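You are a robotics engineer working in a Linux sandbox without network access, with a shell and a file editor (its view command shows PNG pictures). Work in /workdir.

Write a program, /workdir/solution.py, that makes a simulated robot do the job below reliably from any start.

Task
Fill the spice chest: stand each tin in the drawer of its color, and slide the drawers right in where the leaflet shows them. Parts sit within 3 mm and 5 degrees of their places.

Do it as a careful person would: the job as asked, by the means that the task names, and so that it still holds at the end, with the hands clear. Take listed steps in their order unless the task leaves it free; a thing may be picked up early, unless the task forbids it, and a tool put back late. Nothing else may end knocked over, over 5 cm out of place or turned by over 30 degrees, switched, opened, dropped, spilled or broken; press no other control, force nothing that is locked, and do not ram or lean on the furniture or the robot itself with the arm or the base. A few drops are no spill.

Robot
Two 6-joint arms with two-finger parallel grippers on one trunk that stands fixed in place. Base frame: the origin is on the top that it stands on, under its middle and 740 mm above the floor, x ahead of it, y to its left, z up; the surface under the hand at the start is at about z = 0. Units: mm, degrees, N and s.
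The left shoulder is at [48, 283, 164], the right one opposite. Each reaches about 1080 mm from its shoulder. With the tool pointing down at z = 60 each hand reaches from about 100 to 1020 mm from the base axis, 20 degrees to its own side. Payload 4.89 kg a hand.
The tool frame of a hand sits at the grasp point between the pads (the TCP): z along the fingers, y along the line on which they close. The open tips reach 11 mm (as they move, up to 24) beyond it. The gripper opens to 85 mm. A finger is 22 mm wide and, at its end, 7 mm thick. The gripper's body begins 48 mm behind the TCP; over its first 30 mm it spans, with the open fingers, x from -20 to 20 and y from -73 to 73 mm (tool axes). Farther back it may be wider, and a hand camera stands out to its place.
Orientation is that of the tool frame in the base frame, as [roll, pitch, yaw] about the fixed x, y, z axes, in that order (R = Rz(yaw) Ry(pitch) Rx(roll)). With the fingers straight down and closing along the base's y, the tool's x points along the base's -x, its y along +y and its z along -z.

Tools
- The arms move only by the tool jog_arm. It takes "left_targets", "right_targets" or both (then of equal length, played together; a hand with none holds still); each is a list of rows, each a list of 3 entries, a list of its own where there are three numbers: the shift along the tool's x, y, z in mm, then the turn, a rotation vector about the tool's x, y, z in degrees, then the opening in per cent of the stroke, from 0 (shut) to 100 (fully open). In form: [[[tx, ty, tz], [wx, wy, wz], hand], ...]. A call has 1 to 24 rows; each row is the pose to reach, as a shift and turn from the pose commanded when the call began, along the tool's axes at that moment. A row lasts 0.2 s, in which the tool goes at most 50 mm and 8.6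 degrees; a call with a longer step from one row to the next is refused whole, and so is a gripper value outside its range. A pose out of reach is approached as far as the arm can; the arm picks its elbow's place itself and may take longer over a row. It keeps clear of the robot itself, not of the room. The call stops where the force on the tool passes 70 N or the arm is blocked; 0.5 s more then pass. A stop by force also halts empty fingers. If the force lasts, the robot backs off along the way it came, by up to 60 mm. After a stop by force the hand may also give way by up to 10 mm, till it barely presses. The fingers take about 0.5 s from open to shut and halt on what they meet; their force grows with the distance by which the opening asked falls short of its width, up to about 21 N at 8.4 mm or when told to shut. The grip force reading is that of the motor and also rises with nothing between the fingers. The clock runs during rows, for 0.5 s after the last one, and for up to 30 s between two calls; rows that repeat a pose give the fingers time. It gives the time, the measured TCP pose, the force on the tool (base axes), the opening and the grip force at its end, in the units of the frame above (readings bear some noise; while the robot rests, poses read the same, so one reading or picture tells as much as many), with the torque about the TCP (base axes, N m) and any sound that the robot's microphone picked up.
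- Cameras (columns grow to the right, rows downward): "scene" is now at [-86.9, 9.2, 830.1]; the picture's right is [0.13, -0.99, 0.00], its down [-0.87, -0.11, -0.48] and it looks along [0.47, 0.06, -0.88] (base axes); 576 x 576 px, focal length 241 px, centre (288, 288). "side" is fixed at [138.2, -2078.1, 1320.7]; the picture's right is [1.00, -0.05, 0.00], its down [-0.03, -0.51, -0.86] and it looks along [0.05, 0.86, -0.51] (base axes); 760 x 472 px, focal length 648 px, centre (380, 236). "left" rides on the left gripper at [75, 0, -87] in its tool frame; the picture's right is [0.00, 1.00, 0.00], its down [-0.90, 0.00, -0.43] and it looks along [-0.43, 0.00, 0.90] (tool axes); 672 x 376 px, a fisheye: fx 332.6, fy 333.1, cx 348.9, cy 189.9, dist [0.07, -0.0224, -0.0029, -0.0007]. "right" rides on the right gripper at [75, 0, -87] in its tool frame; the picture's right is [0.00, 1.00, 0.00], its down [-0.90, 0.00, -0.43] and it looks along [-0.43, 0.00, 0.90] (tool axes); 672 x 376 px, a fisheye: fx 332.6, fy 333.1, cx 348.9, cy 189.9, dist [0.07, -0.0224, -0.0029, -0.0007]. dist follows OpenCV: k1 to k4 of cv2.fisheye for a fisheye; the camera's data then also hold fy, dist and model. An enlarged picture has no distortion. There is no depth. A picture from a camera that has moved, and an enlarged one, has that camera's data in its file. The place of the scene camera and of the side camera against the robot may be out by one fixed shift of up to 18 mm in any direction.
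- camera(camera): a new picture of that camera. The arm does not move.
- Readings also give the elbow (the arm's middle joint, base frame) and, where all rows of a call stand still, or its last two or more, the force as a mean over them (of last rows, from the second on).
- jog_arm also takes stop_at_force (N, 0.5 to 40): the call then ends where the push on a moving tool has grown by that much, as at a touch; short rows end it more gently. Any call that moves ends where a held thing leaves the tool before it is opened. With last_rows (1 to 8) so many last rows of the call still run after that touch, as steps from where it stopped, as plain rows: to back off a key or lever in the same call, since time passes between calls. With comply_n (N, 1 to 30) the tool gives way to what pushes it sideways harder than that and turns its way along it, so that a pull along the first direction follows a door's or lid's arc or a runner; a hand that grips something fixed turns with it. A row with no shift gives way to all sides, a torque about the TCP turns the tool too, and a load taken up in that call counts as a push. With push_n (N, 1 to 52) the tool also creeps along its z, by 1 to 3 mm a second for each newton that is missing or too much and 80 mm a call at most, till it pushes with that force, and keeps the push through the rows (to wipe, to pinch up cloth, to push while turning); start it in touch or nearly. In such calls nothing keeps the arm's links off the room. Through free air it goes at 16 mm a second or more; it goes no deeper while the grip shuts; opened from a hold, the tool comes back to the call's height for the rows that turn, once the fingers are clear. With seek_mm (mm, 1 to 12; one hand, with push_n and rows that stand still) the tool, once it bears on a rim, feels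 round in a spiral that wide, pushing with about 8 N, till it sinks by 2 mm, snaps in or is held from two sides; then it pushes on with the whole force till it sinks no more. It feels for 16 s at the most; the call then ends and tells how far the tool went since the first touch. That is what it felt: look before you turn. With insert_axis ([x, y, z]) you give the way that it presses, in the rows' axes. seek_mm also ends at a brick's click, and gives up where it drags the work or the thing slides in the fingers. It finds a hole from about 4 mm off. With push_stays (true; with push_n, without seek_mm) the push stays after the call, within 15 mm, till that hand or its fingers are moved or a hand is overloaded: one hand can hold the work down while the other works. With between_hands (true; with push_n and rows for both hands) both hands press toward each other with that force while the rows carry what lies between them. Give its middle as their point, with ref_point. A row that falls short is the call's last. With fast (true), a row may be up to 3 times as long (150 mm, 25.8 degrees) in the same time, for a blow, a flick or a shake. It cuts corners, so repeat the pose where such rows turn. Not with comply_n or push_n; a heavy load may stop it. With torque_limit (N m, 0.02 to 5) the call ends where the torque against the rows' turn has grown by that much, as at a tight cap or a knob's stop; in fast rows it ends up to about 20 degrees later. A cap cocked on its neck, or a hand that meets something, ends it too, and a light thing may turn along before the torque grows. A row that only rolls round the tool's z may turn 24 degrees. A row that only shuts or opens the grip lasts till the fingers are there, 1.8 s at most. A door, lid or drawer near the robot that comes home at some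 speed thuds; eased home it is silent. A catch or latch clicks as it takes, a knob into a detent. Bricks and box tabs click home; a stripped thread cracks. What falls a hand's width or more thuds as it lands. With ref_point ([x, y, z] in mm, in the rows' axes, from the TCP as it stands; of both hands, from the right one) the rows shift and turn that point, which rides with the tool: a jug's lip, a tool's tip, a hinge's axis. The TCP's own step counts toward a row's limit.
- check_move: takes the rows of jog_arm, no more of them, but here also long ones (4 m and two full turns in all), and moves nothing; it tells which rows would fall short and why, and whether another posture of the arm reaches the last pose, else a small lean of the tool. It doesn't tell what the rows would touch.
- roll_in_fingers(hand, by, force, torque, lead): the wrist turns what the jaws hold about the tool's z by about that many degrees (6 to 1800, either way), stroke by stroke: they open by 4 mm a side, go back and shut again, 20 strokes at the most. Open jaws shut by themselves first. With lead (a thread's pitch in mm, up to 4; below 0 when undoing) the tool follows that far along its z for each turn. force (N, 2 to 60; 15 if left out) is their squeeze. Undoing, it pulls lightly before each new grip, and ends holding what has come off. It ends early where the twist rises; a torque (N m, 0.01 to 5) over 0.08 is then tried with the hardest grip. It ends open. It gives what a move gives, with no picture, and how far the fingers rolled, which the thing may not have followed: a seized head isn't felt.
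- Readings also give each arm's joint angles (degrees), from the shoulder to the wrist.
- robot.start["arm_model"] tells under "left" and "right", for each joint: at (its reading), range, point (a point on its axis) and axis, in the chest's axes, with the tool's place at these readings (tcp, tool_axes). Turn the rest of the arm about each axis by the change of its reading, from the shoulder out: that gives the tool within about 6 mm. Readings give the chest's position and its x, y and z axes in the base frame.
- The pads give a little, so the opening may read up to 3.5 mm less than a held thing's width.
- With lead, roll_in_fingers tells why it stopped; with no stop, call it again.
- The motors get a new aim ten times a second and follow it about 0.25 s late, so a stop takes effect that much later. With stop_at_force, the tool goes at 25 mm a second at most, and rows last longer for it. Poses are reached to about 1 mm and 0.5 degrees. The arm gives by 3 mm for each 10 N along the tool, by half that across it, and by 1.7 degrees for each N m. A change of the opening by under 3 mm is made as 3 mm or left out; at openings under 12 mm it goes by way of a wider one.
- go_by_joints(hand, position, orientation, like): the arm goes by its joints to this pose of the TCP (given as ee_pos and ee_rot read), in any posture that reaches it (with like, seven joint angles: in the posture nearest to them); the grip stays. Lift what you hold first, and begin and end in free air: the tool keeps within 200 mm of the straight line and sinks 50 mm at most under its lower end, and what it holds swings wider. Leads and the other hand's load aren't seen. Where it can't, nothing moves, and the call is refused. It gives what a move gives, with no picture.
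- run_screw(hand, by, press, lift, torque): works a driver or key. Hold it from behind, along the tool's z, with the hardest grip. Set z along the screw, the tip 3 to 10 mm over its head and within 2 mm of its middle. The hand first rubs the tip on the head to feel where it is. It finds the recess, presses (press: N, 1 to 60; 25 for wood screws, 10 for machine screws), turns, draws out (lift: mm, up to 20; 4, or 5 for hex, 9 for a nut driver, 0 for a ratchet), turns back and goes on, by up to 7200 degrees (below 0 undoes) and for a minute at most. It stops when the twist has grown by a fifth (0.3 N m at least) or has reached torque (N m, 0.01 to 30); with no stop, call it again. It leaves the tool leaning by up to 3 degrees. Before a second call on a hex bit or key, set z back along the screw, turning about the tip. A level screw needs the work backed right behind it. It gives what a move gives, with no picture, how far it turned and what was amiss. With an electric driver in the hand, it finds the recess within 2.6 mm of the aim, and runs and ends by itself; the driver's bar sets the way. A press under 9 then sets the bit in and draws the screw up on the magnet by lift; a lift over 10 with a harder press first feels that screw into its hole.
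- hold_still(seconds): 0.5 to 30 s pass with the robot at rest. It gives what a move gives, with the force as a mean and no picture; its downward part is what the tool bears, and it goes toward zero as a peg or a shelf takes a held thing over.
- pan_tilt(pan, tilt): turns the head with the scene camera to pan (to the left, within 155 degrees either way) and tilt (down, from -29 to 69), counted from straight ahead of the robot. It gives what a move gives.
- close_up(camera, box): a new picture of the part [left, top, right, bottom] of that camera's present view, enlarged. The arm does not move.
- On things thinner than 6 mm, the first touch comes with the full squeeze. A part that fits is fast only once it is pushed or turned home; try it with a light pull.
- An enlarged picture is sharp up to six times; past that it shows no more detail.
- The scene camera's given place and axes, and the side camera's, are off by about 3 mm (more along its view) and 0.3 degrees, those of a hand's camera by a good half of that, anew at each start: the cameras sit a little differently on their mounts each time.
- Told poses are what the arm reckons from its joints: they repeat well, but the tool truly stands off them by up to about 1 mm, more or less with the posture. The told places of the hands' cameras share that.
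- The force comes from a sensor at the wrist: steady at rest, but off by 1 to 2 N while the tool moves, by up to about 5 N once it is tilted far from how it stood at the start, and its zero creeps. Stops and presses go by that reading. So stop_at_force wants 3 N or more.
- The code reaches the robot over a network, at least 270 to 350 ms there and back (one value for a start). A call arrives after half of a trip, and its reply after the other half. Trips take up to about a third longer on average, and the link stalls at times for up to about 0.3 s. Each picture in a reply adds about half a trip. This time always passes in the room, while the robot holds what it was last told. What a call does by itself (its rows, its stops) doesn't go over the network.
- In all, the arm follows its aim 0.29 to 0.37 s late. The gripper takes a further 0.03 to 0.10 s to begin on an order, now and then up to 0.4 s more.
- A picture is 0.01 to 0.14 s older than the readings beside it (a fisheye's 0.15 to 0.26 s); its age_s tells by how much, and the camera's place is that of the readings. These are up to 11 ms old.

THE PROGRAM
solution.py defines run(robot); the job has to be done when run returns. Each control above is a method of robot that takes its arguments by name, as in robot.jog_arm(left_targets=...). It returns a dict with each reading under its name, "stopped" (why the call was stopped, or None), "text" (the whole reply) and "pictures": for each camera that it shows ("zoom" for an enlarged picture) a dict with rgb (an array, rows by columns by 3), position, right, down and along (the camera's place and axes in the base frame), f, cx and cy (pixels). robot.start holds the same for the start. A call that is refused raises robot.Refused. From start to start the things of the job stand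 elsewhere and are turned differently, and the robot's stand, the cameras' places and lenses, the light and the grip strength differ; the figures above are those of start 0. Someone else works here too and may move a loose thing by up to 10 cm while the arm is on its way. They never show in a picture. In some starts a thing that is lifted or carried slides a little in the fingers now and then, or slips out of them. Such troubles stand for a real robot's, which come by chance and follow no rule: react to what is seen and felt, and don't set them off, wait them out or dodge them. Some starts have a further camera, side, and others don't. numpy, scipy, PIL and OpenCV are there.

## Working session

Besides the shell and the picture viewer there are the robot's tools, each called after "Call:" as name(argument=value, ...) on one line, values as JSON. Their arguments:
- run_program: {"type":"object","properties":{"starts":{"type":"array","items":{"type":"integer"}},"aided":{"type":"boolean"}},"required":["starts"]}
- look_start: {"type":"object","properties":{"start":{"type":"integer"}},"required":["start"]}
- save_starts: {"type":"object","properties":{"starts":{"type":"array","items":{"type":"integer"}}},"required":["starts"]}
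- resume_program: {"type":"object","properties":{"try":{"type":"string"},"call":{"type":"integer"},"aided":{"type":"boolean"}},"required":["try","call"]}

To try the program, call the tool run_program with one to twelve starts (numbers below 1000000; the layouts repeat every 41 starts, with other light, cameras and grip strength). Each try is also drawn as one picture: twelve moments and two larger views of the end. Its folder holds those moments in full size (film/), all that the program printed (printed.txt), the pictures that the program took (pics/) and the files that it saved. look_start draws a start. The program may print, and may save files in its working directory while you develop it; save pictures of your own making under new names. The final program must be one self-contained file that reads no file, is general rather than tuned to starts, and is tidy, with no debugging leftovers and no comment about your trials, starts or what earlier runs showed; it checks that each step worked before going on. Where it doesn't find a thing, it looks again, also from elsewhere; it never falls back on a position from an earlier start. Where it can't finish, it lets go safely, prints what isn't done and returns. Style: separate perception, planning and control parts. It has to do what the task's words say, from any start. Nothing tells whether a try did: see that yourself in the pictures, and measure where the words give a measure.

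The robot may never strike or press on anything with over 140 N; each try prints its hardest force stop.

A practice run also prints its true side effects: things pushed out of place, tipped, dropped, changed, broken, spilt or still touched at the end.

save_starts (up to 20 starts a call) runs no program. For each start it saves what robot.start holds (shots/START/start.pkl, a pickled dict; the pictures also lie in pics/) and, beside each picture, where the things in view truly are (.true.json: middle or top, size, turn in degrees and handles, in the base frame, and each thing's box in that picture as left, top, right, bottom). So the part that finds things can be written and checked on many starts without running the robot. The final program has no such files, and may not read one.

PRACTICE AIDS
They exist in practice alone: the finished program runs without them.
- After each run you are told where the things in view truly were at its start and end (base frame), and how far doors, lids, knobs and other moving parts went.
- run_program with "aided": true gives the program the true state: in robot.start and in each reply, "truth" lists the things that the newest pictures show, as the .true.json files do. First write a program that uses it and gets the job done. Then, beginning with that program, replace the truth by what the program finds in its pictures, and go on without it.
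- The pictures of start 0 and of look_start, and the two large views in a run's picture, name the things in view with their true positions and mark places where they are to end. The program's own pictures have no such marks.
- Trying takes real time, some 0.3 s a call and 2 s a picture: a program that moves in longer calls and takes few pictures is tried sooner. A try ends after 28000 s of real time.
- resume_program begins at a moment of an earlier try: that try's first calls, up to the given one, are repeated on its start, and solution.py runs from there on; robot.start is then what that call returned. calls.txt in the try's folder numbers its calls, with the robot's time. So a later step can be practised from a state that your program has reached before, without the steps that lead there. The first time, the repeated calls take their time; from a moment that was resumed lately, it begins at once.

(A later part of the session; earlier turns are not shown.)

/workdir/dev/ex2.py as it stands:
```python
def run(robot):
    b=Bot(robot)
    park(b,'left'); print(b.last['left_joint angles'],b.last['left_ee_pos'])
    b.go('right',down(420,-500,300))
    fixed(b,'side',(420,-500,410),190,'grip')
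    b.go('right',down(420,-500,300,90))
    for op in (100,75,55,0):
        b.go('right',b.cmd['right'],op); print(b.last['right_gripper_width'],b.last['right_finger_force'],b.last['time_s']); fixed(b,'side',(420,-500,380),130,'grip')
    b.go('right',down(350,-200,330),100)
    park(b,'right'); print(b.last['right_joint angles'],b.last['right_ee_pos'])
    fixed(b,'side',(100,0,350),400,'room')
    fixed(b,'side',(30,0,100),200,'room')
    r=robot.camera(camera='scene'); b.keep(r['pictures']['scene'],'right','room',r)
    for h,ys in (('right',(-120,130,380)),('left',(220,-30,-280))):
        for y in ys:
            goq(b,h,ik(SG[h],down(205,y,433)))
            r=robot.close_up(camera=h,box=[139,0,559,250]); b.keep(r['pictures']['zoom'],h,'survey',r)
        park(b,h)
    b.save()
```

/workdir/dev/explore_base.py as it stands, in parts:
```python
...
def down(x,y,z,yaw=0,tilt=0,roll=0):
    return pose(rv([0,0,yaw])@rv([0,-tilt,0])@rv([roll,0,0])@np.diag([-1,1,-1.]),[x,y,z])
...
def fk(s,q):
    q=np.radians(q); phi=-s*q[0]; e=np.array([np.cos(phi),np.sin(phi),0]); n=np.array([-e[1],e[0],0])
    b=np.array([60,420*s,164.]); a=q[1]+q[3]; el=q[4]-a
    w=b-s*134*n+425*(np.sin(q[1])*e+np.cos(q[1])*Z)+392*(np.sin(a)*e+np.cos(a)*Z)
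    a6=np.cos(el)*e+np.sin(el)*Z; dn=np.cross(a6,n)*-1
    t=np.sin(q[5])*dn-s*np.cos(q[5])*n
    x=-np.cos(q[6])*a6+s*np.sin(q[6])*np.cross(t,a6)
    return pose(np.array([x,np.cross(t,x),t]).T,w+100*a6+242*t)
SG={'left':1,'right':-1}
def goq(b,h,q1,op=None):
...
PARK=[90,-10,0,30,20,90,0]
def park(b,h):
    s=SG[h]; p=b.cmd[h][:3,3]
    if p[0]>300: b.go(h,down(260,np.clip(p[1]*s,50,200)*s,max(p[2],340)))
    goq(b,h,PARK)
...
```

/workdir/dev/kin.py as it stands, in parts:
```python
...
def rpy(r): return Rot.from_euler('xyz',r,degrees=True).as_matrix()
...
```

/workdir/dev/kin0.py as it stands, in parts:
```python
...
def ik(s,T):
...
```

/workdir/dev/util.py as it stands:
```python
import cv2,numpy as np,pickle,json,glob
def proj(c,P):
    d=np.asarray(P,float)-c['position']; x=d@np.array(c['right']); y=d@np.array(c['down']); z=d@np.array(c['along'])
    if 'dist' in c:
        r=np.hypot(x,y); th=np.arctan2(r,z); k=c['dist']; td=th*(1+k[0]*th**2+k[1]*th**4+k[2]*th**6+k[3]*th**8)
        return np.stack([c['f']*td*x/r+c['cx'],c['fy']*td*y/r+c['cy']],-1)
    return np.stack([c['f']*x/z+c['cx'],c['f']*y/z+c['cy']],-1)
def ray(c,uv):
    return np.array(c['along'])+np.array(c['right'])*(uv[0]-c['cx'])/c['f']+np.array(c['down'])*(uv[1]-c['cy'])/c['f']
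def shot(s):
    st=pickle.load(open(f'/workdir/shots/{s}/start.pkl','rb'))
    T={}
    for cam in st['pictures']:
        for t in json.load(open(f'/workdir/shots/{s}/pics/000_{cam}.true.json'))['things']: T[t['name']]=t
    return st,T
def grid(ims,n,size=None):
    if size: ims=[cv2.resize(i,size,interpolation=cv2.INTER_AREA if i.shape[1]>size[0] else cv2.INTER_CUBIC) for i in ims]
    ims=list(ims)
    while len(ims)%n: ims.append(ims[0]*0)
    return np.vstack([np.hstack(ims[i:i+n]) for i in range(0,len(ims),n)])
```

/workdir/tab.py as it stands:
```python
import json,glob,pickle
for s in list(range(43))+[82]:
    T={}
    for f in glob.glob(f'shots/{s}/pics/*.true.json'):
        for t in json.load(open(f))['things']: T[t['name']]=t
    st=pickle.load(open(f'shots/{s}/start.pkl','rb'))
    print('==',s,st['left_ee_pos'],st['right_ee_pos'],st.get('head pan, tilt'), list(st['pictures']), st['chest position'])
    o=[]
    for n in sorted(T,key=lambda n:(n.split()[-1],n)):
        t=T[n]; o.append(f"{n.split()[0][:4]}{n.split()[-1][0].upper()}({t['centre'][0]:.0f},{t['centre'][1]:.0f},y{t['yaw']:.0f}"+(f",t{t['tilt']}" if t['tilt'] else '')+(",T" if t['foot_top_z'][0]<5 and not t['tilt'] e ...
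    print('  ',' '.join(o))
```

```bash
cd /workdir; sed -i "s/(-120,130,380)/(-150,50,250)/; s/(220,-30,-280)/(150,-50,-250)/" dev/ex2.py; cat dev/kin0.py dev/explore_base.py dev/ex2.py > solution.py; python3 - <<'E'
exec(open('/workdir/solution.py').read())
np.set_printoptions(precision=0,suppress=True)
for h,ys in (('right',(-150,50,250)),):
    s=SG[h]; q0=np.array(PARK)
    for y in ys+(None,):
        q=ik(s,down(205,y,433)) if y is not None else np.array(PARK); print(h,q,[fk(s,q0+(q-q0)*t)[:3,3] for t in (.25,.5,.75)]); q0=q
E
```

```text
right [ 36. -27.   0.  97.  70.  90.  36.] [array([ -22., -188.,  664.]), array([  51., -143.,  602.]), array([ 132., -130.,  523.])]
right [57. -1.  0. 79. 77. 90. 57.] [array([ 215., -106.,  441.]), array([220., -58., 444.]), array([217.,  -5., 441.])]
right [67. 29.  0. 40. 69. 90. 67.] [array([212., 101., 444.]), array([215., 152., 448.]), array([213., 202., 444.])]
right [ 90 -10   0  30  20  90   0] [array([104., 162., 537.]), array([ 19.,  43., 620.]), array([ -42., -100.,  678.])]
```

```bash
cd /workdir; python3 - <<'E'
s=open('dev/ex2.py').read()
s=s.replace("        park(b,h)\n","        goq(b,h,ik(SG[h],down(205,ys[0],433))); park(b,h)\n")
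open('dev/ex2.py','w').write(s)
E
cat dev/kin0.py dev/explore_base.py dev/ex2.py > solution.py
```

```text
(no output)
```

Call:
run_program(starts=[9], aided=true)

```text
start 9: the program ran to its end; ended at 63 s after 35 calls; force stops 0; side effects: none; picture: runs/007_start9/film.png
truly, at the start (base frame, mm): red spice drawer middle [204.0, -193.0, 43.0], turned 26.0 degrees; cinnamon tin middle [345.0, 305.0, 36.0], turned -27.0 degrees; yellow spice drawer middle [161.0, 187.0, 38.0], turned 120.0 degrees; ginger tin middle [398.0, -261.0, 36.0], turned -5.0 degrees; blue spice drawer middle [259.0, -330.0, 43.0], turned -122.0 degrees; cloves tin middle [337.0, 198.0, 36.0], turned -173.0 degrees; green spice drawer middle [153.0, -56.0, 29.0], turned -173.0 degrees; nutmeg tin middle [151.0, 272.0, 22.0], turned -102.0 degrees; cream spice drawer middle [149.0, 59.0, 29.0], turned 102.0 degrees; allspice tin middle [385.0, -157.0, 36.0], turned -60.0 degrees; spice chest middle [409.0, 0.0, 107.0], turned -90.0 degrees; spice chest leaflet middle [633.0, -253.0, 133.0], turned -92.0 degrees; birch pastry board middle [349.0, 0.0, 7.0], turned -90.0 degrees; pudding carrier leaflet middle [569.0, -530.0, 853.0], turned -90.0 degrees
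truly, at the end (base frame, mm): red spice drawer middle [204.0, -193.0, 43.0], turned 26.0 degrees; cinnamon tin middle [345.0, 305.0, 36.0], turned -27.0 degrees; yellow spice drawer middle [161.0, 187.0, 38.0], turned 120.0 degrees; ginger tin middle [398.0, -261.0, 36.0], turned -5.0 degrees; blue spice drawer middle [259.0, -330.0, 43.0], turned -122.0 degrees; cloves tin middle [337.0, 198.0, 36.0], turned -173.0 degrees; green spice drawer middle [153.0, -56.0, 29.0], turned -173.0 degrees; nutmeg tin middle [151.0, 272.0, 22.0], turned -102.0 degrees; cream spice drawer middle [149.0, 59.0, 29.0], turned 102.0 degrees; allspice tin middle [385.0, -157.0, 36.0], turned -60.0 degrees
[89.9, -10.3, 0.0, 30.4, 20.4, 90.0, -0.2] [-73.4, 259.8, 709.3]
85.3 0.1 13.5
64.1 0.1 15.5
47.2 0.0 17.4
0.0 20.6 19.7
[90.0, -10.0, 0.0, 29.9, 19.9, 90.1, -0.1] [-73.9, -260.5, 709.0]
```

```bash
cd /workdir; python3 - <<'E'
import sys; sys.path.insert(0,'dev')
from util import *
V=pickle.load(open('runs/007_start9/views.pkl','rb'))
ims=[]
for i,v in enumerate(V[:5]):
    T=v['tool']; R=T[:3,:3]; 
    # orthographic resample in the plane through the tool axis, 2.4 px/mm
    ax=R[:,0] if i==0 else R[:,1]
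    u,w=np.meshgrid(np.arange(-110,110,1/2.),np.arange(-230,40,1/2.))
    uv=proj(v,T[:3,3]+u[...,None]*ax+w[...,None]*R[:,2]).astype(np.float32)
    im=cv2.remap(v['rgb'][...,::-1],uv[...,0],uv[...,1],cv2.INTER_CUBIC); im=(255*(im/255.)**.55).astype(np.uint8)
    for k in range(-100,101,20): cv2.line(im,((k+110)*2,0),((k+110)*2,540),(0,200,0) if k else (0,0,255),1) if k%40==0 else None; cv2.putText(im,str(k),((k+110)*2-10,535),0,.3,(255,0,0),1)
    for k in range(-200,41,40): cv2.line(im,(0,(k+230)*2),(440,(k+230)*2),(0,200,0) if k else (0,0,255),1); cv2.putText(im,str(k),(0,(k+230)*2),0,.35,(255,0,0),1)
    ims.append(im)
cv2.imwrite('pics/a.png',grid(ims,3,(594,729)))
print([(v['f'],v['cx'],v['cy']) for v in V[8:]])
cv2.imwrite('pics/b.png',grid([v['rgb'][...,::-1][:v['rgb'].shape[0]] for v in V[5:]],3,(600,600)))
E
```

```text
[(421.5, 335.6, 444.3), (421.5, 335.6, 444.3), (421.5, 335.6, 444.3), (421.5, 335.6, 444.3), (421.5, 335.6, 444.3), (421.5, 335.6, 444.3)]
```

View /workdir/pics/a.png

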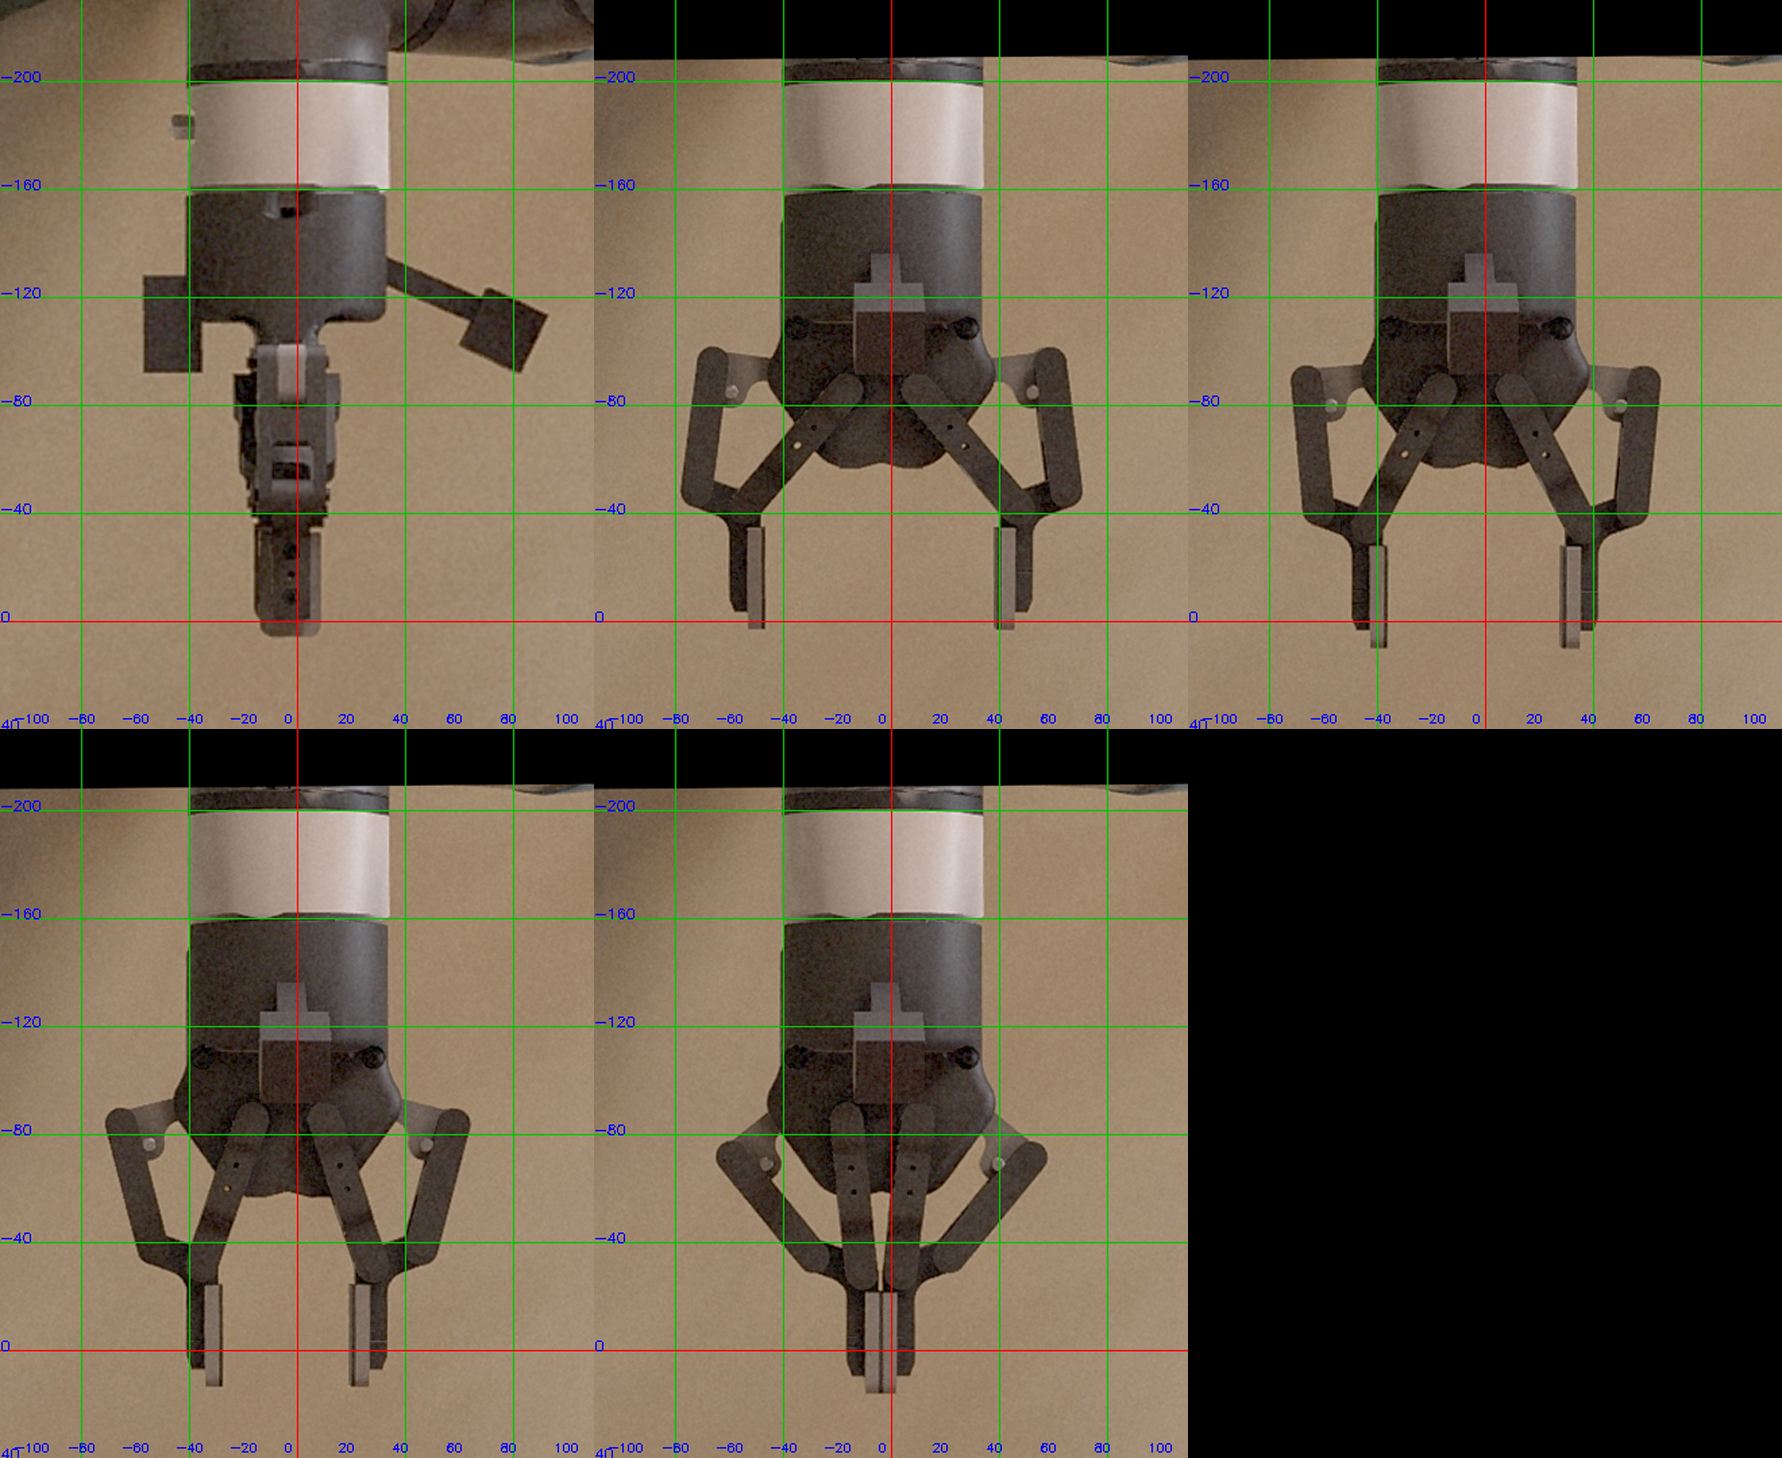

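View /workdir/pics/b.png

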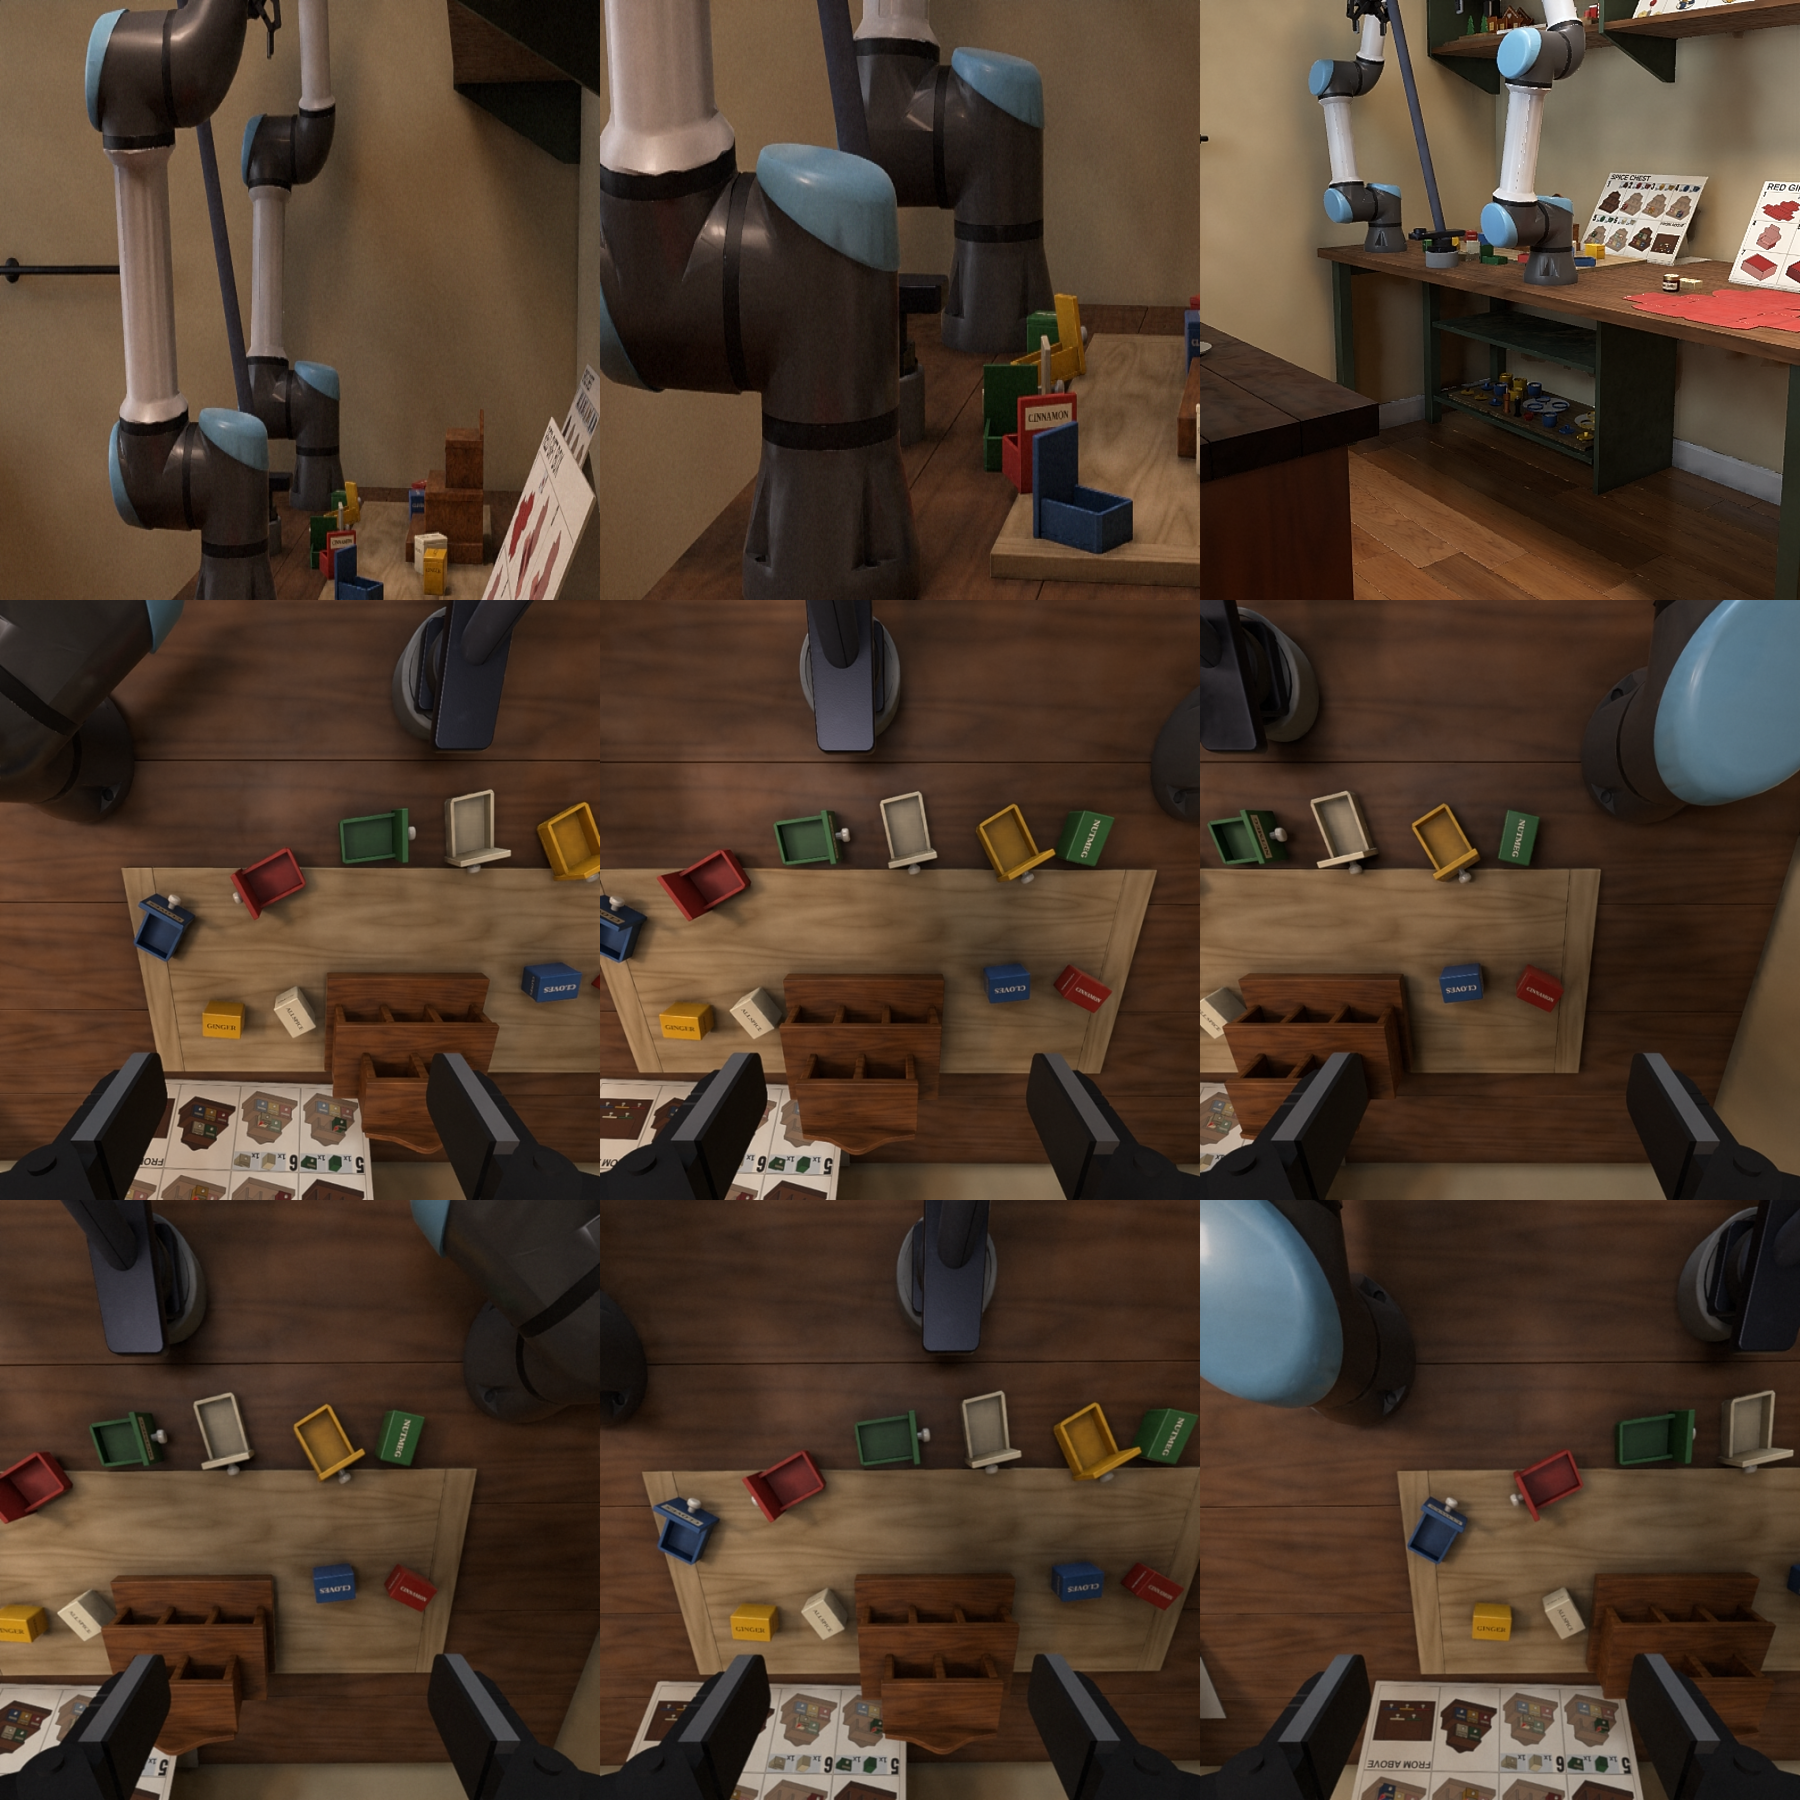

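```bash
cd /workdir
python3 - <<'E'
import sys; sys.path.insert(0,'dev')
from util import *
from kin import *
np.set_printoptions(precision=2,suppress=True,linewidth=150)
for h in ('left','right'):
    A=[];ims=[]
    for s in range(41):
        st,T=shot(s); c=st['pictures'][h]; R=rpy(st[h+'_ee_rot'])
        A.append(np.r_[R.T@(c['position']-st[h+'_ee_pos']),R.T@c['along']*57.3,(R.T@c['right'])[0]*57.3,c['f'],c['cx'],c['cy']])
        ims.append(c['rgb'][220:330,170:530,::-1])
    A=np.array(A); print(A.mean(0),A.std(0),sep='\n')
cv2.imwrite('pics/a.png',np.vstack([(255*(i/255.)**.6).astype(np.uint8) for i in ims[:6]]))
E
```

```text
[ 75.02  -0.03 -86.35 -24.65  -0.02  51.73  -0.   332.6  348.9  189.9 ]
[0.26 0.22 0.23 0.05 0.06 0.02 0.06 0.   0.   0.  ]
[ 75.08  -0.04 -87.46 -24.65  -0.02  51.73  -0.   332.6  348.9  189.9 ]
[0.29 0.29 0.15 0.05 0.06 0.03 0.06 0.   0.   0.  ]
```

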